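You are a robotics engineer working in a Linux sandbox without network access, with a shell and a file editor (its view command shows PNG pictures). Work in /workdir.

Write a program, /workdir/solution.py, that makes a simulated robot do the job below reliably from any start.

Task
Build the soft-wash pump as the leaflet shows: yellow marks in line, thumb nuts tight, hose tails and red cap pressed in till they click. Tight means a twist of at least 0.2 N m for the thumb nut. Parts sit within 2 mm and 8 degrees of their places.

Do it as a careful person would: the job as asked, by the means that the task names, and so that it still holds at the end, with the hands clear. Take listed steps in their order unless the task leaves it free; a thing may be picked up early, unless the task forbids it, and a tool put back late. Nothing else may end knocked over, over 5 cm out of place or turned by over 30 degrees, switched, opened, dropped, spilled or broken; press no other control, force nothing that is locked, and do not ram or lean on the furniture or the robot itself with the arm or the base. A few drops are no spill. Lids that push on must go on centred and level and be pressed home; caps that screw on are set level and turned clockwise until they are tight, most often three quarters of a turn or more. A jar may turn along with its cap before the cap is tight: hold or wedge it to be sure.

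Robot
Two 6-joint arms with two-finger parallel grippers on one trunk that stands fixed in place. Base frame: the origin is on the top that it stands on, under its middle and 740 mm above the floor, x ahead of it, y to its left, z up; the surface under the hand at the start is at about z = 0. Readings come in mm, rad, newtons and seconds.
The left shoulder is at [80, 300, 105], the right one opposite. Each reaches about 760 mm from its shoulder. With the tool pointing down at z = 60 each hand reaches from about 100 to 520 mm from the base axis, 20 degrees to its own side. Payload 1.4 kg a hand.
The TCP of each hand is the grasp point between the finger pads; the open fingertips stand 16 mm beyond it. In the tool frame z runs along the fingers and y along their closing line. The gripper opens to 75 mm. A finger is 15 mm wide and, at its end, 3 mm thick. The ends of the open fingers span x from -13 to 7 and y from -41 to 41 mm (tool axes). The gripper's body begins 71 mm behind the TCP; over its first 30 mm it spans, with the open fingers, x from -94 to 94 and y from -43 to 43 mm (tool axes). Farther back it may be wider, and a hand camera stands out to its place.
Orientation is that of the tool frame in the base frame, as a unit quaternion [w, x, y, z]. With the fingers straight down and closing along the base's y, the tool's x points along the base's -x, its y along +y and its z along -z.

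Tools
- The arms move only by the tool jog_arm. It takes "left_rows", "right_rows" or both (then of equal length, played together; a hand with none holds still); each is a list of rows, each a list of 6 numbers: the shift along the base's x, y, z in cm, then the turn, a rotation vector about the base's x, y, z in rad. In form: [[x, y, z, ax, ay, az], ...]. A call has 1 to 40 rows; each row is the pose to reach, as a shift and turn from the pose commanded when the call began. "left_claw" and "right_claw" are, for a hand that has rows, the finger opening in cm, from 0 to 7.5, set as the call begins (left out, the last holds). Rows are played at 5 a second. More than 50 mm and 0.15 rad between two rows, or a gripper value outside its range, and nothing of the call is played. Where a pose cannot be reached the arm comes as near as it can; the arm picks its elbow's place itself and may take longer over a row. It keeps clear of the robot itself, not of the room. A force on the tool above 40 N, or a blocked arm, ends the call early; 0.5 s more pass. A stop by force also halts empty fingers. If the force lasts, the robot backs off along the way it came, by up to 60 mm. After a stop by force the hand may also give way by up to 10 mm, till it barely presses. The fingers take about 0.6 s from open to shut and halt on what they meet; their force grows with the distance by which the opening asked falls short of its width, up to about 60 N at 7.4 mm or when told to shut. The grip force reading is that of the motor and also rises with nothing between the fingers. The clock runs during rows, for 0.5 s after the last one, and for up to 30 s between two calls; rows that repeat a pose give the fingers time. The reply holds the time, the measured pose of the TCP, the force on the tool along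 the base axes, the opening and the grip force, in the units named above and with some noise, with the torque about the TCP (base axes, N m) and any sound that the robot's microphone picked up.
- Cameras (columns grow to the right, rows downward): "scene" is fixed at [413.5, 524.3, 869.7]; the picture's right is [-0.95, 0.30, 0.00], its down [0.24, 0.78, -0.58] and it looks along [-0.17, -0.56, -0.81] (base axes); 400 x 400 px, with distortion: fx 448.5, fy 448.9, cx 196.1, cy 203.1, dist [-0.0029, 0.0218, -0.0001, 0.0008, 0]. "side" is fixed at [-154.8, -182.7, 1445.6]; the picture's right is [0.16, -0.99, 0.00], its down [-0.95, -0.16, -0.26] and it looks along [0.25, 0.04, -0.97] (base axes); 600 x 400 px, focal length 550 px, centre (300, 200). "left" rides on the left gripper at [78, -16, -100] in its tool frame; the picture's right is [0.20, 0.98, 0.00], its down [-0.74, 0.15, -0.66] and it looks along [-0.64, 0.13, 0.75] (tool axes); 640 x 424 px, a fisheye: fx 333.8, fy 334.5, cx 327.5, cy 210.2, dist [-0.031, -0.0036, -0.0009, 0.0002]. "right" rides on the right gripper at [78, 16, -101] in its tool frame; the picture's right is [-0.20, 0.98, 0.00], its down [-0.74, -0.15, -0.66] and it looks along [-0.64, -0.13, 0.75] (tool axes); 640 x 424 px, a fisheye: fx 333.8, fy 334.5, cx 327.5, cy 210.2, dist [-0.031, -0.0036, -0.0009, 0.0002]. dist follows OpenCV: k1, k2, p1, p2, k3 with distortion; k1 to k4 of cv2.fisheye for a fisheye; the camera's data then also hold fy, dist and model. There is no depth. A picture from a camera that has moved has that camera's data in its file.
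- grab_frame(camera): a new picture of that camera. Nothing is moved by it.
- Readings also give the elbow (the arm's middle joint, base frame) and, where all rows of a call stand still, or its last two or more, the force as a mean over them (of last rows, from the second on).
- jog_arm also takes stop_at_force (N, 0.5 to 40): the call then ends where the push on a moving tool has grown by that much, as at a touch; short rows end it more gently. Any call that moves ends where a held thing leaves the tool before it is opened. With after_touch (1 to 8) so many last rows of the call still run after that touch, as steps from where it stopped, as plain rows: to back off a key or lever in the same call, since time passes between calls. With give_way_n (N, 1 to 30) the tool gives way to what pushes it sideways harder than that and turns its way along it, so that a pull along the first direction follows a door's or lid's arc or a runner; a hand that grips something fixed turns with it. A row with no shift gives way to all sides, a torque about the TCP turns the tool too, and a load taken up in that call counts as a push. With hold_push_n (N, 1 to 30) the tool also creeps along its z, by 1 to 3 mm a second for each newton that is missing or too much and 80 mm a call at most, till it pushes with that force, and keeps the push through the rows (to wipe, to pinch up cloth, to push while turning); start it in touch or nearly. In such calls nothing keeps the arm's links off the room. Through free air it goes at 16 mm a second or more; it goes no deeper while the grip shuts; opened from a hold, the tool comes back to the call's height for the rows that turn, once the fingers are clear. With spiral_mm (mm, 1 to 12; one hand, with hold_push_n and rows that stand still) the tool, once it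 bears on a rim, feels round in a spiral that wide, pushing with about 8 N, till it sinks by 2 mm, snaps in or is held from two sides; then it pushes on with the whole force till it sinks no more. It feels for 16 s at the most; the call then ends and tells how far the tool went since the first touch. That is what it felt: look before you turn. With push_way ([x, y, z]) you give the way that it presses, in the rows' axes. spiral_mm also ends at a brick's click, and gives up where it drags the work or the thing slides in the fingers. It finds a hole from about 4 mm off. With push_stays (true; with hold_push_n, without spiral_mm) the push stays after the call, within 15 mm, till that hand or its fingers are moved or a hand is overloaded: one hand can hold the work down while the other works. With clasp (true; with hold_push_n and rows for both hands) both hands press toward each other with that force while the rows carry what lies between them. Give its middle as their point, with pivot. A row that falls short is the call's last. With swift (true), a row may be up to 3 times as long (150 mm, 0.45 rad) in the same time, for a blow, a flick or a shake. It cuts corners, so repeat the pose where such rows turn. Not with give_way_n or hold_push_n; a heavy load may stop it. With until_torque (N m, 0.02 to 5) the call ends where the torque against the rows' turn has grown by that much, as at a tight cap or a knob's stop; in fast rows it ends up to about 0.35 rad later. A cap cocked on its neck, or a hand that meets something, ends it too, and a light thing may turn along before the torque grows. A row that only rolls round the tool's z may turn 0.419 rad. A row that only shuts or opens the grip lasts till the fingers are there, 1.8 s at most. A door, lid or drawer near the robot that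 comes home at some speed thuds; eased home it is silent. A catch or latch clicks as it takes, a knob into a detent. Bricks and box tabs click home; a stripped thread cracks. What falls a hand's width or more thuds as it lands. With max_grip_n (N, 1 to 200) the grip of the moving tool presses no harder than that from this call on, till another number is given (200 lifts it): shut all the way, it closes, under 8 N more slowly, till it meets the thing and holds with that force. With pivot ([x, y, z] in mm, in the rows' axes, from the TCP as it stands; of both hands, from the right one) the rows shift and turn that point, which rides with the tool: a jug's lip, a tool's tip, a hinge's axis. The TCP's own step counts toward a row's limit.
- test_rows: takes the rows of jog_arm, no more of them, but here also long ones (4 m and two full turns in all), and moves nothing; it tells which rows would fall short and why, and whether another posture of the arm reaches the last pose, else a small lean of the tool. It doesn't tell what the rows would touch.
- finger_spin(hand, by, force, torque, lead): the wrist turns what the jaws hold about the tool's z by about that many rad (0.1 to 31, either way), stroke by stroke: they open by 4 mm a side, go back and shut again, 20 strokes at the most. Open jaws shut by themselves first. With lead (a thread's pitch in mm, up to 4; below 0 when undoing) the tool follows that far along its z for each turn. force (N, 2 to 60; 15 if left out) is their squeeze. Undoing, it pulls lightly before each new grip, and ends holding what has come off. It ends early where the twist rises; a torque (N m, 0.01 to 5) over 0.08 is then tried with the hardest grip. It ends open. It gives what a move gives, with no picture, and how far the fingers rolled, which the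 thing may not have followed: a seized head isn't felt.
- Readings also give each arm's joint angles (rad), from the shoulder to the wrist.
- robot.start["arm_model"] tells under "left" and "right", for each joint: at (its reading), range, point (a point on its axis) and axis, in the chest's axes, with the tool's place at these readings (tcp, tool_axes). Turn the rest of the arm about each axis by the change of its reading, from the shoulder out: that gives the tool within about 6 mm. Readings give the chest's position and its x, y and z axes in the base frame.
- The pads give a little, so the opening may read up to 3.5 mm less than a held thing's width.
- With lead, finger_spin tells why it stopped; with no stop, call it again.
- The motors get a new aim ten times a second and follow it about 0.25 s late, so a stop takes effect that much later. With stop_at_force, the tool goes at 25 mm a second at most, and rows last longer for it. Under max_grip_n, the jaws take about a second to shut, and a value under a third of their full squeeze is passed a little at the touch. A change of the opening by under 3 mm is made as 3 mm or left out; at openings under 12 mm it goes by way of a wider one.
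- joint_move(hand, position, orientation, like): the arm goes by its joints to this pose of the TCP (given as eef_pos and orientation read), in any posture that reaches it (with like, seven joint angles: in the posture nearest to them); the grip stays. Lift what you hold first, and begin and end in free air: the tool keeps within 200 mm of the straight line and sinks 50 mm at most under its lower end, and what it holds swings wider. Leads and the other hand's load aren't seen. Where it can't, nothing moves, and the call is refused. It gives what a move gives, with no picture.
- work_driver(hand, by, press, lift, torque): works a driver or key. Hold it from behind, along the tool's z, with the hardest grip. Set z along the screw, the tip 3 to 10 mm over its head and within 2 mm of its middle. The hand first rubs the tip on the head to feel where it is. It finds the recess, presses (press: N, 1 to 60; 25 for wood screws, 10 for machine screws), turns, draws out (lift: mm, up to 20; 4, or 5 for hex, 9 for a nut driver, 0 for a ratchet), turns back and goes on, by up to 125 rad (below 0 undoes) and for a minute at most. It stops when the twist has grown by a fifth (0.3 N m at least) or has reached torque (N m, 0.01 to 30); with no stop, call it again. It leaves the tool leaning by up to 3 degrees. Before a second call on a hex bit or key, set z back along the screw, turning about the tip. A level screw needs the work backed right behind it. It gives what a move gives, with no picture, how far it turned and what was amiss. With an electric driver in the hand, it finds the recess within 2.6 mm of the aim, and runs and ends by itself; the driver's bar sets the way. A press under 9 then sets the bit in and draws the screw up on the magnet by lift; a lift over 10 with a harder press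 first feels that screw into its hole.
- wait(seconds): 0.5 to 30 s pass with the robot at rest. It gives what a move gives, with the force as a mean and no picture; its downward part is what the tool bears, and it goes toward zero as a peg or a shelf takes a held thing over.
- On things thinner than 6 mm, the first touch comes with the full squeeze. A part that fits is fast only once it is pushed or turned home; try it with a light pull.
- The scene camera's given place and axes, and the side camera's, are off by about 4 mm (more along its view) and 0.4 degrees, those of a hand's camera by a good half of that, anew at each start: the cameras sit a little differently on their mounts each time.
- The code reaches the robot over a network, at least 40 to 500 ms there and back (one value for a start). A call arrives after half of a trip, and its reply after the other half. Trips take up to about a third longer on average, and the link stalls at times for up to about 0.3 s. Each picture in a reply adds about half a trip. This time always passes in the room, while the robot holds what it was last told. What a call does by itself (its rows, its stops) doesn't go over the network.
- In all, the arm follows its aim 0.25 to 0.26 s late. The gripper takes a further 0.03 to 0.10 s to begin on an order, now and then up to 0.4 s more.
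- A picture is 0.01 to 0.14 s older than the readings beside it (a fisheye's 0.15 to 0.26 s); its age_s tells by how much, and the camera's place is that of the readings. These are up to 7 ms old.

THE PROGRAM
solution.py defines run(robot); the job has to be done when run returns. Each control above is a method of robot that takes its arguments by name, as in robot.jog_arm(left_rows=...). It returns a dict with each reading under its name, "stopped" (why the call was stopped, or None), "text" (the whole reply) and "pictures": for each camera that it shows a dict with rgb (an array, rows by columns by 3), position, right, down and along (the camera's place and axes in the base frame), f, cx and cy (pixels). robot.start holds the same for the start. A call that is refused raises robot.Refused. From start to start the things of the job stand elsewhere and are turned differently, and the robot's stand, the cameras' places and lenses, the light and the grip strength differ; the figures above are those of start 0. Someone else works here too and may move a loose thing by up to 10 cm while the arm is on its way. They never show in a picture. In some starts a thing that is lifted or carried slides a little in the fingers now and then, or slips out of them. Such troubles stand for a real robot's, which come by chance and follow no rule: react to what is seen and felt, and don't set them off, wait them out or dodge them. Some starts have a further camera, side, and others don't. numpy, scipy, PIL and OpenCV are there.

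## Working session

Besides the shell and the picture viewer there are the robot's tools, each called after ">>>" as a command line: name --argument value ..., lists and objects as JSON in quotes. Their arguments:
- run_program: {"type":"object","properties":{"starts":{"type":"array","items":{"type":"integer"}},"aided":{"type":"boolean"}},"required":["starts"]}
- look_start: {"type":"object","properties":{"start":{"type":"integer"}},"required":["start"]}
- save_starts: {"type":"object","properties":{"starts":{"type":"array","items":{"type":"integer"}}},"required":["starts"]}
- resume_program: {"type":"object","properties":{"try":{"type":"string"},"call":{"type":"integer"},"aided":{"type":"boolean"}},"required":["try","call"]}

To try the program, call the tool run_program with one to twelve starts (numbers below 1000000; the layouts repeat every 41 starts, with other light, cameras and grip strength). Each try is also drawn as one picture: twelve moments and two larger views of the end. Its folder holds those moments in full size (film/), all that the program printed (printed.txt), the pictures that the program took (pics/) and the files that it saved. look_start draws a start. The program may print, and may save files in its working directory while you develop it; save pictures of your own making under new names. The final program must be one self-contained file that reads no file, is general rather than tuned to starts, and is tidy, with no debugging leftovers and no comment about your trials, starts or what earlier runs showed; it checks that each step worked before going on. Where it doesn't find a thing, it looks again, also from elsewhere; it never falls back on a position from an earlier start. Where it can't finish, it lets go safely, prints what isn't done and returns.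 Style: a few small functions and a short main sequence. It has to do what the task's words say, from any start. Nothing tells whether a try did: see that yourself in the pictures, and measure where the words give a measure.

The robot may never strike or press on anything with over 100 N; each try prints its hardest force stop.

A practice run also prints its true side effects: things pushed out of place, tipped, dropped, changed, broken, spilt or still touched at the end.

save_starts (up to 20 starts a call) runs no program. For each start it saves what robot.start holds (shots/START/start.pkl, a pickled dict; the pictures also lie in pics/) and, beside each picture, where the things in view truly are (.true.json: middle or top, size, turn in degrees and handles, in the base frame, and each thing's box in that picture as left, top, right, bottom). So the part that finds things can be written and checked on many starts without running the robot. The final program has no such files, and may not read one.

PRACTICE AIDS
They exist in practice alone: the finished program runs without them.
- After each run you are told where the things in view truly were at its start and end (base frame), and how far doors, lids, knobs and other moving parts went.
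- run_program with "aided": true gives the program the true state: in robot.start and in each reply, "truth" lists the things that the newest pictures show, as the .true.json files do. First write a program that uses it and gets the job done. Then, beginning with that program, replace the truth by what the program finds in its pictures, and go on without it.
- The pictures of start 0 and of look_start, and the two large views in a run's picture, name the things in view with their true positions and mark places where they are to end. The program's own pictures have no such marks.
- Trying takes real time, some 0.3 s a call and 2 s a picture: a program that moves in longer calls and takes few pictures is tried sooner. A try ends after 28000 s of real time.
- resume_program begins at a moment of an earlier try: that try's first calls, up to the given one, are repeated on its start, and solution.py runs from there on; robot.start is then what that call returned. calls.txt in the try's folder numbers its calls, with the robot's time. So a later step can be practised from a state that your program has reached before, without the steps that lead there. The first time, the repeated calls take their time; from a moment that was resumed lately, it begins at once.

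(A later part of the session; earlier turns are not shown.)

```bash
cd /workdir; cat src/f_scene.py src/g_moves.py src/m_handling.py src/z_main.py
```

```text
# ---------------------------------------------------------------- the bench

# What is fixed to the bench, measured from the point of its top that lies under the motor.
FLANGE, RACK_TOP, FAR = 102.0, 15.0, 2000.0
MAT_GRACE = 2.5  # the fingertips may brush the mat
MAT = Block((-400, -600, -FAR), (370, 600, FAR))
RACK = Block((-65, -312, -FAR), (85, -120, RACK_TOP))
STAND = Block((-61, -61, -FAR), (61, 61, 9))
POST = Block((-42, -42, -FAR), (42, 42, FLANGE - 10))
WALLS = [Block((-FAR, -FAR, -FAR), (FAR, -610, FAR)), Block((375, -FAR, -FAR), (FAR, FAR, FAR)),
         Block((-FAR, 680, -FAR), (FAR, FAR, 320))]
# The leaflet, from the middle of its lower edge, and the room in which it stands.
LEAFLET = Block((0, -210, -FAR), (195, 210, 272), ((-0.906, 0, 0.423), (0, 0, 0)))
LEAFLET_ROOM = Block((120, -300, -FAR), (FAR, 300, 290), ((-0.906, 0, 0.423), (120, 0, 0)))
# The robot's own mast, and the foot of an arm.
MAST = Shape(stack((FAR, 52)))
ARM_POST = Shape(stack((130, 48)))
ARM_PLATE = Block((-38, -102, -FAR), (38, 102, 6))


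class Thing:
    def __init__(self, kind, frame):
        self.kind, self.frame, self.shape = kind, frame, SHAPES[kind]
        self.body = [(self.shape, np.eye(4))]
        self.width = None
        self.sightings = []

    @property
    def middle(self):
        return apply(self.frame, UP * self.shape.height / 2)


class Scene:
    """What is known of the bench: the motor, the parts that are built on it and those that lie about."""

    def __init__(self, robot):
        self.robot = robot
        self.arms = [Arm(robot, name) for name in HANDS]
        self.motor = self.leaflet = None
        self.built = [(SHAPES["motor"], np.eye(4))]
        self.done = 0
        self.loose, self.last_seen, self.vain = [], None, []
        self.dice = np.random.default_rng(1)

    def other(self, arm):
        return self.arms[arm is self.arms[0]]

    def ground(self):
        return standing(self.motor.frame[:3, 3] * (1, 1, 0), heading(self.motor.frame[:3, 0]))

    def pump(self):
        return [(shape, self.motor.frame @ at) for shape, at in self.built]

    def trays(self):
        """The low, flat furniture that parts can lie on."""
        return [(RACK, self.ground())] + [(ARM_PLATE, pose(None, arm.chain.base)) for arm in self.arms]

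    def uprights(self):
        robot = [(MAST, np.eye(4))] + [(ARM_POST, pose(None, arm.chain.base)) for arm in self.arms]
        leaflet = (LEAFLET_ROOM, self.ground()) if self.leaflet is None else (LEAFLET, self.ground() @ self.leaflet)
        return [(block, self.ground()) for block in (POST, *WALLS)] + robot + [leaflet]

    def furniture(self):
        return self.trays() + self.uprights() + [(STAND, self.ground())]

    def level(self, place):
        """The height of the bench, or of the tray that lies there."""
        over = [block.offsets[2] for block, frame in self.trays() if block.distance(apply(inv(frame), place * (1, 1, 0))) < 0]
        return max(over, default=0.0)

    def bodies(self, skip=None):
        return self.pump() + [(thing.shape, thing.frame) for thing in self.loose if thing is not skip]

    def crowds(self, thing):
        """Whether the thing would lie inside one that is known."""
        return any(shape.distance(apply(inv(frame), thing.middle)) < 3 for shape, frame in self.bodies())

    def failures(self, thing):
        """The tool poses at which a part that lay about here was not got."""
        return [tool for tool in self.vain if np.linalg.norm(tool[:3, 3] - thing.middle) < thing.shape.radius + 25]

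    def gaps(self, points, radii, bodies, enough=40.0, floor=True):
        """How far each ball is from the bench, its furniture and the bodies."""
        flat, radii = points.reshape(-1, 3), np.broadcast_to(radii, points.shape[:-1]).ravel()
        least = np.minimum(flat[:, 2] + MAT_GRACE if floor else FAR, radii + enough)
        low, high = flat.min(0), flat.max(0)
        for shape, frame in self.furniture() + bodies:
            near = slice(None)
            if isinstance(shape, Shape) and shape is not MAST:
                size = np.hypot(shape.radius, shape.height) + enough
                if np.linalg.norm(frame[:3, 3] - frame[:3, 3].clip(low, high)) > size + radii.max():
                    continue
                near = ((flat - frame[:3, 3]) ** 2).sum(1) < (size + radii) ** 2
            least[near] = np.minimum(least[near], shape.distance(apply(inv(frame), flat[near])))
        return (least - radii).reshape(points.shape[:-1])

    def clearance(self, arm, angles, gap, bodies=None, load=None, others=None):
        """For each posture, how far the arm and its load (balls in the tool's axes) keep from everything."""
        points, radii = arm.balls(angles, gap, load)
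        radii = radii + np.where(radii > 13, 6, 0)
        least = self.gaps(points, radii, self.bodies() if bodies is None else bodies).min(-1)
        few = (radii > 13) | (np.arange(len(radii)) % 14 == 0)
        points, radii = points[:, few], radii[few]
        centres, sizes = self.other(arm).keep_out(others)
        near = np.linalg.norm(centres - centres.clip(points.min((0, 1)), points.max((0, 1))), axis=1) < sizes + 90
        for centre, size in zip(centres[near], sizes[near]):
            least = np.minimum(least, (np.linalg.norm(points - centre, axis=-1) - radii).min(-1) - size)
        places = arm.chain.joints(angles)[1]
        for share in np.linspace(0, 0.8, 5):
            upper = places[:, 1:2] + share * (places[:, 2:3] - places[:, 1:2])
            least = np.minimum(least, (np.linalg.norm(points - upper, axis=-1) - radii)[:, :-6].min(-1) - 45)
        wrist_out = ((places[:, 4] - arm.chain.base) * spins(2, angles[:, 0])[..., 0]).sum(1)
        return np.minimum(least, wrist_out - 40)

    def in_sight(self, eye, points, bodies=()):
        return ~hidden(eye, points, self.furniture() + list(bodies))


def hidden(eye, points, bodies, skin=0.0):
    out = np.zeros(len(points), bool)
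    for shape, frame in bodies:
        out |= shape.hides(apply(inv(frame), eye), apply(inv(frame), points), skin)
    return out


# ---------------------------------------------------------------- moving about

TUCKED = np.array([0.0, -0.1, 1.3, 1.4, 0.0, 0.0])


class Trouble(Exception):
    """A step that did not work."""


def way_is_free(scene, arm, stops):
    """Whether the arm keeps well clear on its way, and no nearer at the ends than it has to."""
    path = np.vstack([stops[0]] + [arm.stretch(a, b, 0.45) for a, b in zip(stops, stops[1:])])
    clear = scene.clearance(arm, path, arm.gap, load=arm.load())
    run = np.r_[0, np.cumsum(np.linalg.norm(np.diff(arm.tool(path)[:, :3, 3], axis=0), axis=1))]
    wanted = np.minimum(clear[0] + 0.1 * run, clear[-1] + 0.1 * (run[-1] - run)) - 4
    return (clear >= np.minimum(wanted, 20)).all()


def lifted(scene, arm, angles):
    """The posture raised straight up till the arm is well clear, as far as its joints allow."""
    frames = np.array([shifted(arm.tool(angles), UP * height) for height in range(12, 90, 12)])
    postures = np.vstack([angles, arm.within_limits(arm.solve(frames))])
    clear = scene.clearance(arm, postures, arm.gap, load=arm.load())
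    clear[np.logical_or.accumulate(clear < clear[0] - 3)] = -FAR
    return postures[np.argmax(clear.clip(None, 28))]


def routes(scene, arm, start, goal):
    """Stops on free ways to the goal: straight, or grown from both ends by postures nearer to the tucked one."""
    if way_is_free(scene, arm, [start, goal]):
        yield [start, goal]
    ways = [[start]], [[goal]]
    for attempt in range(2, 300):
        mine, others = ways[attempt % 2], ways[1 - attempt % 2]
        way = mine[scene.dice.integers(len(mine))] if attempt > 20 else mine[0]
        share = scene.dice.uniform(0, 1, 6) if attempt > 20 else min(1.0, 0.125 * attempt) * scene.dice.uniform(0.5, 1)
        noise = scene.dice.normal(0, min(0.3, 0.01 * max(0, attempt - 8)), 6)
        way = way + [arm.within_limits(way[-1] + share * (TUCKED - way[-1]) * (0.3 * (attempt > 20), 1, 1, 1, 0.5, 0) + noise)]
        if scene.clearance(arm, way[-1][None], arm.gap, load=arm.load())[0] > 20 and way_is_free(scene, arm, way):
            mine.append(way)
            for other in sorted(others, key=lambda other: np.linalg.norm(other[-1] - way[-1]))[:3]:
                if way_is_free(scene, arm, way + other[::-1]):
                    yield (way + other[::-1])[::-1 if attempt % 2 else 1]


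def travel(scene, arm, goal):
    """Lifts the hand clear, takes it over the goal and lowers it there; without these lifts if they can't be made."""
    for attempt in range(4):
        if arm.away_from(arm.tool(arm.aim)) > 12:
            arm.sweep(lifted(scene, arm, arm.aim))
            arm.settle()
        start = arm.aim if attempt % 2 else lifted(scene, arm, arm.aim)
        ways = itertools.islice(routes(scene, arm, start, goal if attempt > 1 else lifted(scene, arm, goal)), 40)
        stops = next((stops for stops in ways if attempt == 0 or arm.may_pass([*stops, goal])), None)
        if attempt: note(None, 'route', attempt, stops and len(stops))
        if stops is not None and arm.sweep(*stops, goal):
            return
    raise Trouble(f"the {arm.name} arm found no free way")


def park(scene, arm):
    """Tucks the arm in and swings it as far out of the way as the room allows."""
    if arm.home is None:
        postures = TUCKED + np.outer(np.linspace(0.8, 0, 5) * arm.side, np.eye(6)[0])
        arm.home = postures[np.argmax(scene.clearance(arm, postures, 75).clip(None, 25))]
    if np.abs(arm.home - arm.aim).max() > 0.1:
        travel(scene, arm, arm.home)


def take_turn(scene, arm, gap=None):
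    """Parks the other arm, lifts this one clear and opens its fingers to the gap."""
    park(scene, scene.other(arm))
    arm.sweep(lifted(scene, arm, arm.aim))
    if gap is not None:
        arm.grip(gap, rows=3)


def view_postures(scene, arm, target, distance, rise=(0.7, 1.4), count=5000, most=150):
    """Free postures from which the hand's camera has the target in the clear part of its picture."""
    draw = scene.dice.uniform
    ray = spins(2, draw(-np.pi, np.pi, count)) @ spins(1, np.pi / 2 + draw(*rise, count))
    aside = spins(0, draw(-0.44, -0.3, count)) @ spins(1, draw(-0.3, 0.3, count))
    frames = np.tile(np.eye(4), (count, 1, 1))
    frames[:, :3, :3] = ray @ spins(2, draw(-np.pi, np.pi, count)) @ aside
    frames[:, :3, 3] = target - ray[:, :, 2] * draw(*distance, (count, 1))
    angles = arm.solve(frames @ inv(arm.lens()))
    angles = angles[arm.chain.room(angles) > 0.1][:most]
    if len(angles):
        angles = angles[scene.clearance(arm, angles, arm.gap, load=arm.load()) > 20]
    return angles


def look(scene, arm):
    shot = arm.shot()
    shot.others = scene.other(arm).angles
    return shot


def look_from(scene, arm, angles):
    travel(scene, arm, angles)
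    arm.settle(0.015, 6)
    return look(scene, arm)


# ---------------------------------------------------------------- picking up and putting down

def lose(scene, thing, place):
    """Forgets where the thing is, so that it will be looked for."""
    scene.loose = [other for other in scene.loose if other is not thing]
    scene.last_seen = place
    return Trouble(f"the {thing.kind} is not where it was")


def inspect(scene, shots, thing):
    """The part that pictures from close by show at the thing's place, or None if the last one shows none."""
    shot, others = shots[-1], scene.bodies(thing)
    read_unexplained(scene, shots, thing)
    start = search_edges(shot, thing.body, thing.frame, 25, others)[0]
    near = fit_edges([shot], thing.body, start, RESTING, others=others, guess=thing.frame).frame
    near = shifted(thing.frame, near[:3, 3] - thing.frame[:3, 3])
    if thing.kind in PLATES:
        found = turn_plate(shots, thing.kind, near, others)
        found.frame = min(found.frame @ turns_of(thing.kind), key=lambda frame: np.linalg.norm(between(near, frame)[3:]))
    else:
        found = small_part(scene, shots, KINDS, KINDS[thing.kind].hue, thing.middle, others, Thing(thing.kind, near))
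        if found.kind == "piston" and abs(found.frame[2, 2]) > 0.95:
            found = right_way_up(shots, found, others)
        found.frame = aligned(pose(thing.frame[:3, :3], found.frame[:3, 3]), found.frame[:3, 2])
    note(shot, 'INSPECT', thing.kind, found.kind, found.middle - thing.middle, 57.3 * np.linalg.norm(between(thing.frame, found.frame)[3:]), found.edges, found.fill, draw=[(found.body, found.frame, others)])
    plain = found.edges > 0.35 and fill(shot, found.kind, found.frame) > 0.45 * KINDS[found.kind].share
    return found if plain else None


def alike(thing, found):
    return (found is not None and found.kind == thing.kind and np.linalg.norm(found.middle - thing.middle) < 18
            and np.linalg.norm(between(thing.frame, found.frame)[3:]) < 0.22)


def approach(scene, arm, thing, grasp):
    """Brings the hand over the thing and makes sure that it lies as was thought, in doubt also from above.

    Gives the picture from over the thing.
    """
    shot = look_from(scene, arm, arm.solve(shifted(thing.frame @ grasp, UP * HOVER)))
    found = inspect(scene, [shot], thing)
    sure = alike(thing, found) and found.edges > 0.55
    postures = [] if sure else view_postures(scene, arm, thing.middle, (160, 240), (0.85, 1.45), 15000)
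    if len(postures):
        nearest = postures[np.linalg.norm(postures - arm.aim, axis=1).argmin()]
        found = inspect(scene, [shot, look_from(scene, arm, nearest)], thing)
    if found is None:
        raise lose(scene, thing, thing.middle)
    if not alike(thing, found):
        scene.loose[scene.loose.index(thing)] = found
        scene.vain.pop()
        raise Trouble(f"the {thing.kind} lies otherwise than was thought")
    thing.frame = found.frame
    return look_from(scene, arm, arm.solve(shifted(thing.frame @ grasp, UP * HOVER))) if len(postures) else shot


def locate(scene, shots, thing, reach):
    """Fits a resting thing anew in pictures from close by, the last of which is new."""
    views, others = [shot.close_up() for shot in shots], scene.bodies(thing)
    start = search_edges(views[-1], thing.body, thing.frame, reach, others)[0]
    fit = fit_edges(views, thing.body, start, RESTING, others=others, guess=thing.frame)
    note(shots[-1], 'locate', thing.kind, between(thing.frame, fit.frame) * DEG, fit, draw=[(thing.body, fit.frame, others)])
    if fit.share < 0.3:
        raise lose(scene, thing, thing.middle)
    thing.frame = fit.frame


def close_on(arm, width):
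    """Shuts the fingers gently, and hard only if they meet the width: a hard grip would flick a part that sits badly away."""
    arm.grip(0, max_grip_n=6)
    note(None, 'gentle', arm.gap - width)
    arm.grip(0 if arm.gap > width - 2.5 else width + PICK_SLACK, max_grip_n=200)


def pick(scene, thing, move):
    arm, grasp, hold, _ = move
    scene.vain.append(thing.frame @ grasp)
    take_turn(scene, arm, hold.width + PICK_SLACK)
    shots = [approach(scene, arm, thing, grasp)]
    locate(scene, shots, thing, 8)
    arm.glide(shifted(thing.frame @ grasp, UP * 12))
    arm.settle(0.015, 8)
    shots.append(look(scene, arm))
    locate(scene, shots, thing, 8)
    for _ in range(3):
        free = arm.reach(thing.frame @ grasp)
        locate(scene, shots + [look(scene, arm)], thing, 4)
        miss = arm.away_from(thing.frame @ grasp)
        if not (free and 1.8 < miss < 10):
            break
    found = inv(arm.tool()) @ thing.frame
    if miss < 6:
        close_on(arm, hold.width)
    note(None, 'gap', arm.gap, hold.width, arm.reply[arm.name + '_gripper_force'], miss)
    if not -4.5 < arm.gap - hold.width < 2.5:
        arm.grip(hold.width + PICK_SLACK)
        arm.glide(shifted(arm.tool(), UP * HOVER))
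        raise Trouble(f"the {thing.kind} was missed")
    arm.held = Thing(thing.kind, squeezed(found, grasp, hold))
    arm.held.width = hold.width
    scene.loose.remove(thing)
    scene.vain.pop()
    arm.glide(shifted(arm.tool(arm.aim), UP * HOVER), 12, 0)
    refit_held(scene, look(scene, arm), 1.0)


def squeezed(frame, grasp, hold):
    """A part's frame in the tool's axes once the closing fingers have centred it and turned it square."""
    band = pose(None, UP * (hold.low + hold.high) / 2)
    frame = aligned(frame @ band, unit(frame[:3, 2] * ((0, 1, 0) if abs(frame[1, 2]) > 0.85 else (1, 0, 1))))
    frame[1, 3] = (inv(grasp) @ band)[1, 3]
    return frame @ inv(band)


def check_grip(scene, arm):
    if arm.gap < arm.held.width - 5:
        thing, arm.held = arm.held, None
        raise lose(scene, thing, arm.tool()[:3, 3])


def refit_held(scene, shot, sideways=0.2):
    """Measures where the part sits in the fingers, between which it can slide and tilt."""
    arm, held = shot.arm, shot.arm.held
    check_grip(scene, arm)
    view, tool = shot.close_up(), arm.tool(shot.angles)
    others, guess = scene.pump() if held.kind not in PLATES else [], tool @ held.frame
    axes, turn = np.kron(np.eye(2), tool[:3, :3]), 0.04 if held.kind in PLATES else 0.015
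    prior = axes @ np.diag(np.array([0.5, sideways, 0.5, turn, turn, turn]) ** -2) @ axes.T
    starts = [guess, search_edges(view, held.body, guess, 16, others)[0]]
    starts += [guess @ standing((0, 0, 0), yaw) for yaw in (-0.2, -0.1, 0.1, 0.2) if held.kind in PLATES]
    fits = [fit_edges([view], held.body, start, prior, (4, 3, 2, 2), others, guess) for start in starts]
    fit = max(fits, key=lambda fit: fit.share + (fit is fits[0]) * (0.03 if held.kind in PLATES else 0.1))
    note(shot, 'held', between(held.frame, inv(tool) @ fit.frame) * DEG, *fits, draw=[(held.body, fit.frame, others)])
    held.frame = inv(tool) @ fit.frame


def let_go(arm, rise):
    arm.grip(arm.held.width + RELEASE_SLACK + 1)
    arm.held = None
    arm.glide(shifted(arm.tool(arm.aim), UP * rise), 10)


def best_tool(scene, arm, frames, rise):
    """The tool pose that brings the held part to one of the frames most easily, or None."""
    tools = frames @ inv(arm.held.frame)
    costs = strain(scene, arm, tools, [arm.held.width + RELEASE_SLACK, arm.gap], rise, scene.bodies())
    if costs.min() < NEVER: note(None, 'best tool', costs.min())
    return tools[costs.argmin()] if costs.min() < NEVER else None


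def other_stops(scene, thing):
    """Any stops at which the thing can rest, on free spots."""
    for spot, tilt in itertools.product(itertools.islice(free_spots(scene, thing), 10), KINDS[thing.kind].rests):
        for yaw in np.arange(12 if thing.kind in PLATES or 0 < tilt < FLIPPED else 1) * np.pi / 6:
            yield Stop(*[thing.shape.resting(tilt, yaw, spot)] * 2, None, None)


def put_down(scene, arm, *planned):
    """Leaves the held part at the planned stop, or else at any other; a little above it if the fingers are in the way."""
    kind = arm.held.kind
    for stop, above in itertools.product([*planned, *other_stops(scene, arm.held)], (0, 3, 6)):
        tool = best_tool(scene, arm, shifted(stop.release, UP * above) @ (AROUND[:1] if kind in PLATES else AROUND), HOVER)
        if tool is not None:
            break
    else:
        raise Trouble(f"no place was found to put the {kind} down")
    park(scene, scene.other(arm))
    travel(scene, arm, arm.solve(shifted(tool, UP * HOVER)))
    check_grip(scene, arm)
    arm.glide(shifted(tool, UP * 8))
    arm.settle(0.015, 8)
    arm.glide(shifted(tool, -UP), 3)
    let_go(arm, HOVER)
    scene.loose.append(Thing(kind, stop.rest))


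# ---------------------------------------------------------------- the job

TRIES = 12


def prepare(scene):
    """Finds the motor, learns the arms' errors by it, and finds the parts."""
    if scene.motor is None:
        find_motor(scene)
    for arm in scene.arms:
        learn_errors(scene, arm)
    for _ in range(2):
        if missing(scene):
            look_over_bench(scene)


def free_hands(scene):
    """Lifts both hands clear and puts down what they hold."""
    for arm in scene.arms if scene.motor else []:
        if arm.held is not None:
            arm.glide(shifted(arm.tool(), UP * 20))
            put_down(scene, arm)
        arm.sweep(lifted(scene, arm, arm.aim))


def add_part(scene, seat):
    """Takes a step of the leaflet on from where it stands."""
    if len(scene.built) == scene.done + 1:
        mount(scene, seat)
    if seat.kind == "nut":
        tighten(scene, seat)
    elif seat.kind in LEDGES:
        press_home(scene, seat)


def persist(scene, step, *details):
    """Does a step, and begins it anew with free hands for as long as it fails."""
    for attempt in range(TRIES):
        try:
            if attempt:
                free_hands(scene)
            return step(scene, *details)
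        except (Trouble, scene.robot.Refused) as trouble:
            note(None, 'TROUBLE', trouble)
            print(f"Trying again: {trouble}")
    raise Trouble("a step failed too often")


def build(scene):
    for seat in STEPS[scene.done:]:
        persist(scene, add_part, seat)
        scene.done += 1
        checkpoint(scene, scene.done)


def run(robot):
    scene = restore(robot, SAVED) if SAVED else Scene(robot)
    try:
        if not SAVED: persist(scene, prepare); checkpoint(scene, 0)
        build(scene)
        print("The pump is built.")
    except (Trouble, robot.Refused) as trouble:
        print(f"Stopped, as {trouble}. Not done:", ", ".join(seat.kind for seat in STEPS[scene.done:]))
    if scene.motor is not None:
        with contextlib.suppress(Trouble, robot.Refused):
            free_hands(scene)
            for arm in scene.arms:
                park(scene, arm)
```

```bash
cd /workdir; cat t_body2.py; echo ------; cat q46.py; echo ------; cat dbg.py | head -80; ls runs | tail -30
```

```text
def run(robot):
    scene = restore(robot, SAVED); out = []; rng = np.random.default_rng(0)
    thing = min((t for t in scene.loose if t.kind == 'nut'), key=lambda t: t.middle[0])
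    for arm in scene.arms: park(scene, arm)
    holds = [Hold(0, 20, 12), Hold(20, 32, 25.3), Hold(12, 20, 32)]
    for arm, hold in itertools.product(scene.arms, holds):
        N = 60000
        v = rng.uniform((-np.pi, -.6, -1.3, hold.low + 3, 8), (np.pi, .6, 1.3, hold.high - 3, 13), (N, 5)); yaw, roll, pitch, height, depth = v.T
        f = np.tile(np.eye(4), (N, 1, 1))
        f[:, :3, :3] = spins(2, yaw) @ spins(0, roll) @ spins(1, pitch) @ TOOL_DOWN
        f[:, :3, 3] = apply(thing.frame, np.outer(height, UP)) - f[:, :3, 2] * depth[:, None] - 2.5 * f[:, :3, 0]
        skew = np.arcsin(np.abs(f[:, :3, 1] @ thing.frame[:3, 2])) - LEVEL * (hold.width == 32)
        ok = (np.abs(skew) < 0.7) & (arm.chain.room(arm.solve(f)) > 0.03)
        f, v, skew = f[ok][:4000], v[ok][:4000], skew[ok][:4000]
        if not len(f): continue
        q = np.array([arm.solve(pose(None, UP * h) @ f) for h in (0, 15, HOVER)])
        clear = np.min([np.minimum(scene.clearance(arm, a, hold.width + PICK_SLACK), 40 * arm.chain.room(a) - 1) for a in q], 0)
        cost = 16 * skew ** 2 + 16 * v[:, 1] ** 2 - 4 * clear.clip(None, 3.5)
        ix = np.flatnonzero(cost < 4)[:130]; print(arm.name, hold.width, len(f), (cost < 4).sum())
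        for gap, some in ((hold.width + PICK_SLACK, ix), (0, ix[:25])):
            if len(some): arm.grip(gap)
            for i in some:
                via = np.r_[q[2, i, 0], TUCKED[1:5], q[2, i, 5]]; sh = 0.02 * arm.SHAKE
                path = [*np.linspace(arm.aim, via, 9)[1:], *np.linspace(via, q[2, i], 13)[1:], q[1, i], q[0, i], q[0, i] + sh, q[0, i] - sh, q[2, i] + sh, q[2, i] - sh]
                try: t = robot.test_rows(**arm.rows(path))["text"]
                except robot.Refused as e: t = 'REFUSED ' + str(e)
                out.append((arm.name, hold.width, gap, i, v[i], q[:, i], cost[i], t))
    _pk.dump(out, open('body.pkl', 'wb'))
------
from dev import *
import re,collections
D=pickle.load(open(sorted(glob.glob('runs/*_start328/body.pkl'))[-1],'rb'))
def rows(t):
    m=re.search(r'short: row ([\d, ]+)',t); return [] if not m else [int(x) for x in re.findall(r'\d+',m.group(1))]
C=collections.defaultdict(list); R={}
for h,w,gap,i,v,q,c,t in D:
    r=rows(t); k='ok' if 'every' in t else 'nobody' if 'body' not in t else 'way' if r[0]<=19 else 'hover' if r[0]==20 else 'down' if r[0]<=22 else 'shake'
    if gap: C[h,w].append(k); R[h,w,i]=k
    elif R[h,w,i]!=k: print('gap matters',h,w,R[h,w,i],k,end=';')
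for k,v in C.items(): print(k,collections.Counter(v))
for h,w,gap,i,v,q,c,t in sorted([d for d in D if d[2] and 'every' in d[-1]],key=lambda d:d[6])[:25]: print(h,w,v.round(1),q[0].round(1),round(c,1))
print([d[-1] for d in D if 'every' not in d[-1]][::90][:3])
------


import pickle as _pk, traceback as _tb, io as _io, os as _os, base64 as _b64, zlib as _zl
np.set_printoptions(suppress=True, linewidth=200, precision=1)
LOG, MOVES, DEG, NOTES = [], [], np.array([1, 1, 1, 57.3, 57.3, 57.3]), []
_shot = Arm.shot
def _s(self):
    s = _shot(self)
    s.n = len(LOG)
    LOG.append(dict(h=self.name, angles=s.angles, gap=self.gap, frame=s.frame, errors=self.errors.copy(), t=self.reply['time_s'], masked=np.packbits(s.masked), draw=[], text=[], truth=TRUTH[0]))
    return s
Arm.shot = _s
CALLS = [0]
def note(shot, *items, draw=()):
    def f(x):
        if isinstance(x, Fit): return 'sh %.2f/%d' % (x.share, x.count)
        if isinstance(x, float): return '%.2f' % x
        return str(x)
    text = ' '.join(map(f, items))
    NOTES.append('c%d ' % CALLS[0] + ('#%d ' % shot.n if shot is not None else '') + text)
    if shot is not None:
        LOG[shot.n]['text'].append(text); LOG[shot.n]['others'] = getattr(shot, 'others', None)
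        for bodies, frame, others in draw:
            view = shot.close_up() if len(bodies) == 1 and bodies[0][0] is not SHAPES['motor'] else shot
            LOG[shot.n]['draw'].append(view.outline([(s, frame @ a) for s, a in bodies], others)[1].astype(np.float32))
            LOG[shot.n].setdefault('fits', []).append(([(next(k for k in SHAPES if SHAPES[k] is s), a) for s, a in bodies], frame))
class _Proxy:
    def __init__(s, r): s.r = r; s.start = r.start; s.Refused = r.Refused
    def __getattr__(s, name):
        fn = getattr(s.r, name)
        def call(**o):
            rep = fn(**o); CALLS[0] += 1
            if 'truth' in rep: TRUTH[0] = rep['truth']
            if name in ('grab_frame', 'test_rows'): return rep
            for l in rep['text'].split('\n'):
                if l and not (l.startswith(('left_', 'right_', 'time_s', 'chest', 'head pan')) or 'joints allow' in l): note(None, '  !', l[:300])
            return rep
        return call
TRUTH = [None]
_play = Arm.play
def _p(self, path, **o):
    a0, q0 = self.aim, self.angles
    r = _play(self, path, **o)
    MOVES.append(dict(c=CALLS[0], h=self.name, aim0=a0, q0=q0, path=np.array(path), q=self.angles, o=o, force=self.force, moment=self.reply[self.name + '_moment'], gap=self.gap))
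    return r
Arm.play = _p
class _P(_pk.Pickler):
    def persistent_id(s, o):
        if isinstance(o, _Proxy): return 'robot'
        if isinstance(o, type) and globals().get(o.__name__) is o and o.__module__ == Arm.__module__: return 'class ' + o.__name__
        if isinstance(o, Shape):
            for k in SHAPES:
                if SHAPES[k] is o: return 'shape ' + k
        if isinstance(o, Shot): return 'none'
        if isinstance(o, dict) and 'pictures' in o: return 'reply'
def checkpoint(scene, name):
    b = _io.BytesIO(); _P(b).dump((CALLS[0], scene)); open('cp_%s.pkl' % name, 'wb').write(b.getvalue()); note(None, 'CHECKPOINT', name)
def restore(robot, data):
    class U(_pk.Unpickler):
        def persistent_load(s, i): return robot if i == 'robot' else robot.start if i == 'reply' else None if i == 'none' else globals()[i[6:]] if i[0] == 'c' else SHAPES[i[6:]]
    CALLS[0], scene = U(_io.BytesIO(data)).load()
    scene.vain = []
    return scene
_run = run
def run(robot):
    try:
        _run(_Proxy(robot))
    except Exception:
        note(None, _tb.format_exc()); print(_tb.format_exc()[-600:])
    open('notes.txt', 'w').write('\n'.join(NOTES) + '\n')
    _pk.dump(({k: v for k, v in robot.start.items() if k != 'truth'}, LOG, MOVES), open('log.pkl', 'wb'))
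TRIES = 8
043_start312
043_start331
043_start364
044_start313
044_start314
044_start315
044_start316
044_start317
044_start318
044_start319
044_start320
044_start321
044_start322
044_start324
044_start325
045_start326
045_start327
045_start328
045_start329
045_start330
045_start332
045_start333
045_start334
045_start335
045_start336
045_start337
045_start340
046_start0
047_start328
048_start328
```

```bash
cd /workdir; cat src/n_seating.py; cat dev.py
```

```text
# ---------------------------------------------------------------- seeing a part and its seat

PUMP_SPREAD = np.array([3, 3, 3, 0.012, 0.012, 0.012])
HELD_SPREAD = np.array([2, 2, 2, 0.025, 0.025, 0.025])


def hands_in(scene, shot):
    """The held part and the other arm, which may hide things in a shot that was just taken."""
    return [(arm.held.shape, arm.tool() @ arm.held.frame) for arm in scene.arms if arm.held] + scene.other(shot.arm).body()


def sight_pump(scene, shot):
    """The pose of the pump in a picture from close by; if that shows too little of it, where it was before."""
    others = hands_in(scene, shot)
    start = search_edges(shot, scene.built, scene.motor.frame, 12, others)[0]
    fit = fit_edges([shot], scene.built, start, PUMP_SPREAD, (5, 4, 3, 2, 2), others, scene.motor.frame)
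    note(shot, 'pump', between(scene.motor.frame, fit.frame) * DEG, fit, draw=[(scene.built, fit.frame, others)])
    return fit if fit.share > 0.45 else Fit(scene.motor.frame, np.zeros((6, 6)), 0.0, 0)


def sight_held(scene, arm, shot, pump, offset):
    """How far a picture shows the held part from the offset that it should have from the pump, and the weight of that."""
    guess, shape = pump.frame @ offset, arm.held.shape
    view, others = shot.close_up() if shot.arm is arm else shot, [(body, pump.frame @ at) for body, at in scene.built]
    if shot.arm is not arm:
        others += [(body, guess @ inv(arm.tool() @ arm.held.frame) @ frame) for body, frame in arm.body()]
    found = pose(guess[:3, :3], search_edges(view, arm.held.body, guess, 12, others)[0][:3, 3])
    stayed, slid = (fit_edges([view], arm.held.body, start, HELD_SPREAD / 2, (4, 3, 2, 2), others) for start in (guess, found))
    fit = slid if slid.share > stayed.share + 0.1 and slid.count > 24 else stayed
    note(shot, 'part', between(guess, fit.frame) * DEG, stayed, slid, draw=[(arm.held.body, fit.frame, others)])
    lever, size = np.eye(6), np.hypot(shape.radius, shape.height / 2)
    lever[:3, 3:] = np.cross(np.eye(3), guess[:3, 3] - pump.frame[:3, 3]).T
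    depth = np.r_[guess[:3, 3] - shot.frame[:3, 3], 0, 0, 0] * 0.3 / size
    doubt = (np.linalg.inv(fit.information + np.diag((5 * HELD_SPREAD) ** -2.0)) + np.outer(depth, depth)
             + lever @ np.linalg.inv(pump.information + np.diag(PUMP_SPREAD ** -2.0)) @ lever.T
             + np.diag([0.3] * 3 + [0.4 / size] * 3) ** 2)
    return between(guess, fit.frame), np.linalg.inv(doubt) * (fit.share > 0.45 and fit.count > 12)


def sight_seat(scene, arm, seat, shots):
    """The tool pose that seats the held part, and where the part is from its seat, by the holder's picture and others."""
    check_grip(scene, arm)
    pumps = [sight_pump(scene, shot) for shot in shots]
    part, target = arm.tool() @ arm.held.frame, pumps[0].frame @ seat.frame
    seen = [sight_held(scene, arm, shot, pump, inv(pumps[0].frame) @ part) for shot, pump in zip(shots, pumps)]
    step = np.linalg.solve(sum(weight for _, weight in seen) + np.diag(HELD_SPREAD ** -2.0), sum(w @ miss for miss, w in seen))
    arm.held.frame = inv(arm.tool()) @ twisted(part, step)
    offset = inv(target) @ twisted(part, step)
    note(shots[0], 'OFFSET', seat.kind, offset[:3, 3] - UP * seat.lead, rotvec(offset[:3, :3]) * 57.3, 'step', step * DEG, arm.force)
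    yaw = heading(aligned(offset, UP)[:3, 0])
    yaw = np.round(yaw / THIRD) * THIRD if seat.kind in PLATES else yaw
    return target @ standing((0, 0, 0), yaw) @ inv(arm.held.frame), offset[:3, 3]


def post_watcher(scene, arm, tools):
    """Brings the other hand's camera to a new view of the held part, across the holder's; gives the arms that see it."""
    watcher, part = scene.other(arm), arm.tool() @ arm.held.frame
    before = (watcher.tool() @ watcher.lens())[:3, 3]
    first, others = unit(part[:3, 3] - (arm.tool() @ arm.lens())[:3, 3]), scene.pump() + scene.uprights() + arm.body()

    def merit(angles):
        eye = (watcher.tool(angles) @ watcher.lens())[:3, 3]
        points = apply(part, arm.held.shape.edges(apply(inv(part), eye))[0])
        seen = ~(hidden(eye, points, [(arm.held.shape, part)], 0.35) | hidden(eye, points, others, -2.5))
        across, fresh = (np.cross(first, unit(part[:3, 3] - eye)) ** 2).sum(), min(150, np.linalg.norm(eye - before))
        return seen.mean() * across * fresh / np.linalg.norm(part[:3, 3] - eye) ** 0.7

    watcher.grip(0, rows=1)
    postures = view_postures(scene, watcher, part[:3, 3], (170, 290), (0.15, 1.0), 15000, 400)
    for tool in tools:
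        if len(postures):
            postures = postures[scene.clearance(watcher, postures, 0, others=arm.solve(tool)) > 15]
    note(None, 'WATCH', len(postures), np.array(sorted(map(merit, postures))[::-1][:3]) * 1000 / 150)
    for angles in sorted(postures, key=merit, reverse=True)[:3]:
        with contextlib.suppress(Trouble):
            travel(scene, watcher, angles)
            watcher.settle(0.015, 6)
            return [arm, watcher]
    park(scene, watcher)
    return [arm]


def height_in_shot(scene, shot, seat):
    """How high the part last built stands over its seat, or None if the shot does not show it there."""
    pump, body = sight_pump(scene, shot), [(SHAPES[seat.kind], ALONE)]
    target = pump.frame @ seat.frame
    others = [(shape, pump.frame @ at) for shape, at in scene.built[:-1]] + hands_in(scene, shot)
    if pump.share > 0.55:
        scene.motor.sightings.append(Sighting(shot, pump))
    fits = [fit_edges([shot], body, shifted(target, UP * height), [0.4, 0.4, 3, 0.02, 0.02, 0.02], (3, 2, 2), others)
            for height in (0, 3, 6, 10)]
    fit = max(fits, key=lambda fit: fit.share * (fit.count > 20))
    note(shot, 'SEATED', seat.kind, *['%.1f/%.2f' % ((inv(target) @ fit.frame)[2, 3], fit.share) for fit in fits], fit.count, draw=[(body, fit.frame, others)])
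    return (inv(target) @ fit.frame)[2, 3] if fit.share > 0.55 and fit.count > 20 else None


def height_over_seat(scene, arms, seat, most):
    """The least such height in pictures from where the hands are and then from elsewhere, till one is at most so much.

    A part that is not in its seat at all has to be looked for.
    """
    heights, place = [], apply(scene.motor.frame @ seat.frame, UP * 10)
    for arm, elsewhere in [(arm, False) for arm in arms] + [(arms[0], True)] * 3:
        postures = view_postures(scene, arm, place, (150, 230), (0.5, 1.1)) if elsewhere else []
        if len(postures):
            take_turn(scene, arm)
        height = height_in_shot(scene, look_from(scene, arm, postures[0]) if len(postures) else look(scene, arm), seat)
        heights += [] if height is None else [height]
        if height is not None and height <= most:
            break
    if not heights:
        scene.built.pop()
        raise lose(scene, Thing(seat.kind, seat.frame), scene.motor.middle)
    return min(heights)


# ---------------------------------------------------------------- seating a part

def bear_along(arm, frames, forces, shakes):
    """Leads the tool through the poses while the held part bears down with the forces."""
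    path = arm.solve(np.array(frames))
    push = np.outer(forces, arm.bend(path[-1], arm.held.frame[:3, 3], -UP))
    arm.play([*(path + push + arm.tremor(shakes)), path[-1] + push[-1]])


def rub_in(arm, rim, depth, turn):
    """Sets the part on the rim of its guide and rubs it round in a growing spiral; tells whether it sank that deep."""
    heights, force = np.array([3, 3, 3, 2.5, 2, 1, 0, -1, -2, -2, -2, -2, -2]), 2.5
    shakes = np.r_[0.018, 0.015, 0.012, [0.009] * 10]
    bear_along(arm, [shifted(rim, UP * height) for height in heights], force * (-heights / 2).clip(0), shakes)
    middle = shifted(rim, -0.5 * (arm.tool()[:3, 3] - rim[:3, 3]).clip(-2, 2) * (1, 1, 0))
    for steps in np.arange(48).reshape(4, 12):
        note(None, 'peck', arm.tool()[:3, 3] - rim[:3, 3], force, arm.force)
        height = arm.tool()[2, 3] - rim[2, 3]
        if height < -depth:
            return True
        force = min(7, force + 1.5) if height > 1.2 else max(4, force)
        spiral = [shifted(middle, polar(0.9 * np.sqrt(k + 1), turn + k * np.pi / 3, -2)) for k in steps]
        bear_along(arm, spiral, [force] * 12, [0.009] * 12)
    note(None, 'peck', arm.tool()[:3, 3] - rim[:3, 3], force, arm.force)
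    return arm.tool()[2, 3] - rim[2, 3] < -depth


def sink(arm, tool, shake, beyond=5.0):
    """Lowers the tool by short steps to beyond the pose, for as long as it follows."""
    for _ in range(12):
        height = arm.tool()[2, 3] - tool[2, 3]
        arm.glide(shifted(tool, UP * max(height - 12, -beyond)), 3, shake)
        if height - 12 < -beyond or arm.tool()[2, 3] - tool[2, 3] > height - 2:
            return


def lift_out(arm, seat, tool):
    """Brings the part to just over its guide, pulling harder for as long as it sticks in it."""
    for height in (5, 10, 16, 24):
        arm.glide(shifted(tool, UP * (seat.lead + height)), 4, 0.014)
        if arm.tool()[2, 3] > tool[2, 3] + seat.lead + 2:
            break


def hover(scene, arm, seat, tool, eyes):
    """Holds the part still just over its guide, and gives the tool pose that seats it."""
    arm.glide(shifted(tool, UP * (seat.lead + 5)))
    arm.settle()
    return sight_seat(scene, arm, seat, [look(scene, each) for each in eyes])[0]


def ease_home(scene, arm, seat, tool, eyes):
    """Lowers a part that has met its guide, shaking it if it sticks; tells whether the pictures show it nearly home."""
    for shake in (0.008, 0.018, 0.026):
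        sink(arm, tool, shake)
        tool, offset = sight_seat(scene, arm, seat, [look(scene, each) for each in eyes])
        if np.hypot(*offset[:2]) > 3 or not -3 < offset[2] < seat.lead - 0.5:
            return False
        if offset[2] < min(seat.slide + 4, 0.55 * seat.lead):
            return True
        arm.glide(shifted(tool, UP * (offset[2] + min(2, seat.lead - offset[2] - 1))), 3, shake)
    return False


def insert(scene, arm, seat):
    """Brings the held part over its seat and lowers it into or onto its guide.

    Gives the arms whose cameras see it, and the tool pose at which it is home.
    """
    rise = rise_over(seat)
    tools = (best_tool(scene, arm, pose(None, UP * above) @ release_frames(scene, seat), rise) for above in (0, 2))
    tool = next((tool for tool in tools if tool is not None), None)
    if tool is None:
        raise Trouble(f"the {seat.kind} sits badly in the fingers")
    shot = look_from(scene, arm, arm.solve(shifted(tool, UP * rise)))
    refit_held(scene, shot)
    tool = sight_seat(scene, arm, seat, [shot])[0]
    arm.glide(shifted(tool, UP * (seat.lead + 5)))
    checkpoint(scene, 'hover%d' % len(scene.built))
    for turn in range(6):
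        if turn % 2 == 0:
            eyes = post_watcher(scene, arm, [tool, shifted(tool, UP * (rise + 10))])
        tool = hover(scene, arm, seat, tool, eyes)
        entered = rub_in(arm, shifted(tool, UP * seat.lead), min(2.5, 0.55 * seat.lead), turn)
        if entered and ease_home(scene, arm, seat, tool, eyes):
            return eyes, tool
        lift_out(arm, seat, tool)
    raise Trouble(f"the {seat.kind} did not go in")


def fetch(scene, seat):
    """Picks up a part for the seat, by way of stops on the mat if its first grasp won't do; gives the arm."""
    for _ in range(6):
        thing = seek(scene, seat.kind)
        move = plan_move(scene, thing, release_frames(scene, seat)[:3 if seat.kind in PLATES else 1], rise_over(seat))
        rescue = plan_rescue(scene, thing) if move is None and seat.kind not in PLATES else None
        if move is None and rescue is None:
            lose(scene, thing, thing.middle)
            raise Trouble(f"no grasp was found for the {seat.kind}")
        note(None, 'PLAN', seat.kind, (move or rescue).arm.name, thing.middle, move and move.stop and move.stop.rest[:3, 3])
        pick(scene, thing, move or rescue)
        if rescue:
            put_down(scene, rescue.arm)
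        elif move.stop:
            put_down(scene, move.arm, move.stop)
        else:
            return move.arm
    raise Trouble(f"the {seat.kind} could not be gripped the right way up")


def take_back(scene, arm, seat, held, tool):
    """Grips a part that is stuck in its guide as it was gripped before, and draws it out."""
    take_turn(scene, arm, held.width + RELEASE_SLACK + 1)
    travel(scene, arm, arm.solve(shifted(tool, UP * rise_over(seat))))
    arm.settle()
    arm.reach(tool)
    arm.grip(0)
    arm.held = held
    scene.built.pop()
    arm.glide(shifted(tool, UP * rise_over(seat)), 4)


def mount(scene, seat):
    """Fetches a part and leaves it in its seat."""
    arm = fetch(scene, seat)
    most = 1.8 + (seat.slide if seat.kind in LEDGES else 0)
    for _ in range(3):
        for each in scene.arms:
            each.clicks = 0
        eyes, tool = insert(scene, arm, seat)
        held = arm.held
        let_go(arm, rise_over(seat) + 5)
        scene.built.append((held.shape, seat.frame))
        height = height_over_seat(scene, eyes[::-1], seat, most)
        if height <= most:
            return calibrate(scene)
        note(None, 'NOT SEATED', height)
        take_back(scene, arm, seat, held, shifted(tool, UP * height))
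    raise Trouble(f"the {seat.kind} does not go down")
import glob,pickle,json,sys
exec(''.join(open(f).read() for f in sorted(glob.glob('/workdir/src/[a-y]_*.py'))))
np.set_printoptions(suppress=True,linewidth=200,precision=2)
def draw(shot,bodies,others=(),crop=None,sc=2,text='',at=None):
    _,px,_=shot.outline(bodies,others) if bodies else (0,np.zeros((0,2)),0)
    im=(255*(shot.rgb[:,:,::-1].clip(0,255)/255.)**0.65).astype(np.uint8); im[shot.masked]=im[shot.masked]*0.8+(0,0,40)
    if crop:
        m=at if at is not None else ((px.min(0)+px.max(0))/2 if len(px) else np.array([320,150])); M=np.array([[sc,0,crop/2*sc-sc*m[0]],[0,sc,crop/2*sc-sc*m[1]]]); size=(int(crop*sc),)*2
    else: M=np.array([[sc,0,0],[0,sc,0.]]); size=(int(640*sc),int(424*sc))
    im=cv2.warpAffine(im,M,size,flags=cv2.INTER_CUBIC)
    for u in px@M[:,:2].T+M[:,2]: cv2.circle(im,tuple(np.round(u).astype(int)),0 if sc<1.5 else 1,(255,255,0),-1)
    cv2.putText(im,text,(3,12),0,0.42,(0,255,255),1); return im
def sheet(ims,cols,name='a'):
    ims=list(ims)
    while len(ims)%cols: ims.append(ims[0]*0)
    cv2.imwrite(f'/workdir/v/{name}.png',np.vstack([np.hstack(ims[i:i+cols]) for i in range(0,len(ims),cols)]))

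class FakeRobot:
    def __init__(s,st): s.start=st
def load(run):
    d=glob.glob(f'/workdir/runs/{run}')[0]
    st,LOG=pickle.load(open(d+'/log.pkl','rb'))[:2]
    if 'right' not in st['pictures'] or 'left' not in st['pictures']: st=pickle.load(open('/workdir/shots/%s/start.pkl'%d.split('start')[-1],'rb'))
    arms={h:Arm(FakeRobot(st),h) for h in HANDS}
    fs=sorted([f for f in glob.glob(d+'/pics/*.png') if not f.split('/')[-1].startswith('000_') and f.endswith(('left.png','right.png'))],key=lambda f:int(f.split('/')[-1].split('_')[0]))
    fs=fs[-len(LOG):]
    class L:
        def __len__(s): return len(LOG)
        def __getitem__(s,i):
            e=LOG[i]; pic=dict(st['pictures'][e['h']]); pic['rgb']=cv2.imread(fs[i])[:,:,::-1]
            sh=Shot(pic); a=arms[e['h']]; sh.arm,sh.angles,sh.gap,sh.frame,sh.n,sh.e=a,e['angles'],e['gap'],e['frame'],i,e
            a.errors=e['errors']; sh.masked=np.unpackbits(e['masked']).reshape(424,640)>0; sh.file=fs[i]; return sh
    return arms,L()

import io,time
def checkpoint_of(path):
    st=pickle.load(open(path.rsplit('/',1)[0]+'/log.pkl','rb'))[0]; robot=FakeRobot(st)
    class U(pickle.Unpickler):
        def persistent_load(s,i): return robot if i=='robot' else st if i=='reply' else None if i=='none' else globals()[i[6:]] if i[0]=='c' else SHAPES[i[6:]]
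    sc=U(open(path,"rb")).load()[1]; sc.vain=[]; return sc
def note(*a,**k): pass
DEG=np.array([1,1,1,57.3,57.3,57.3])
```

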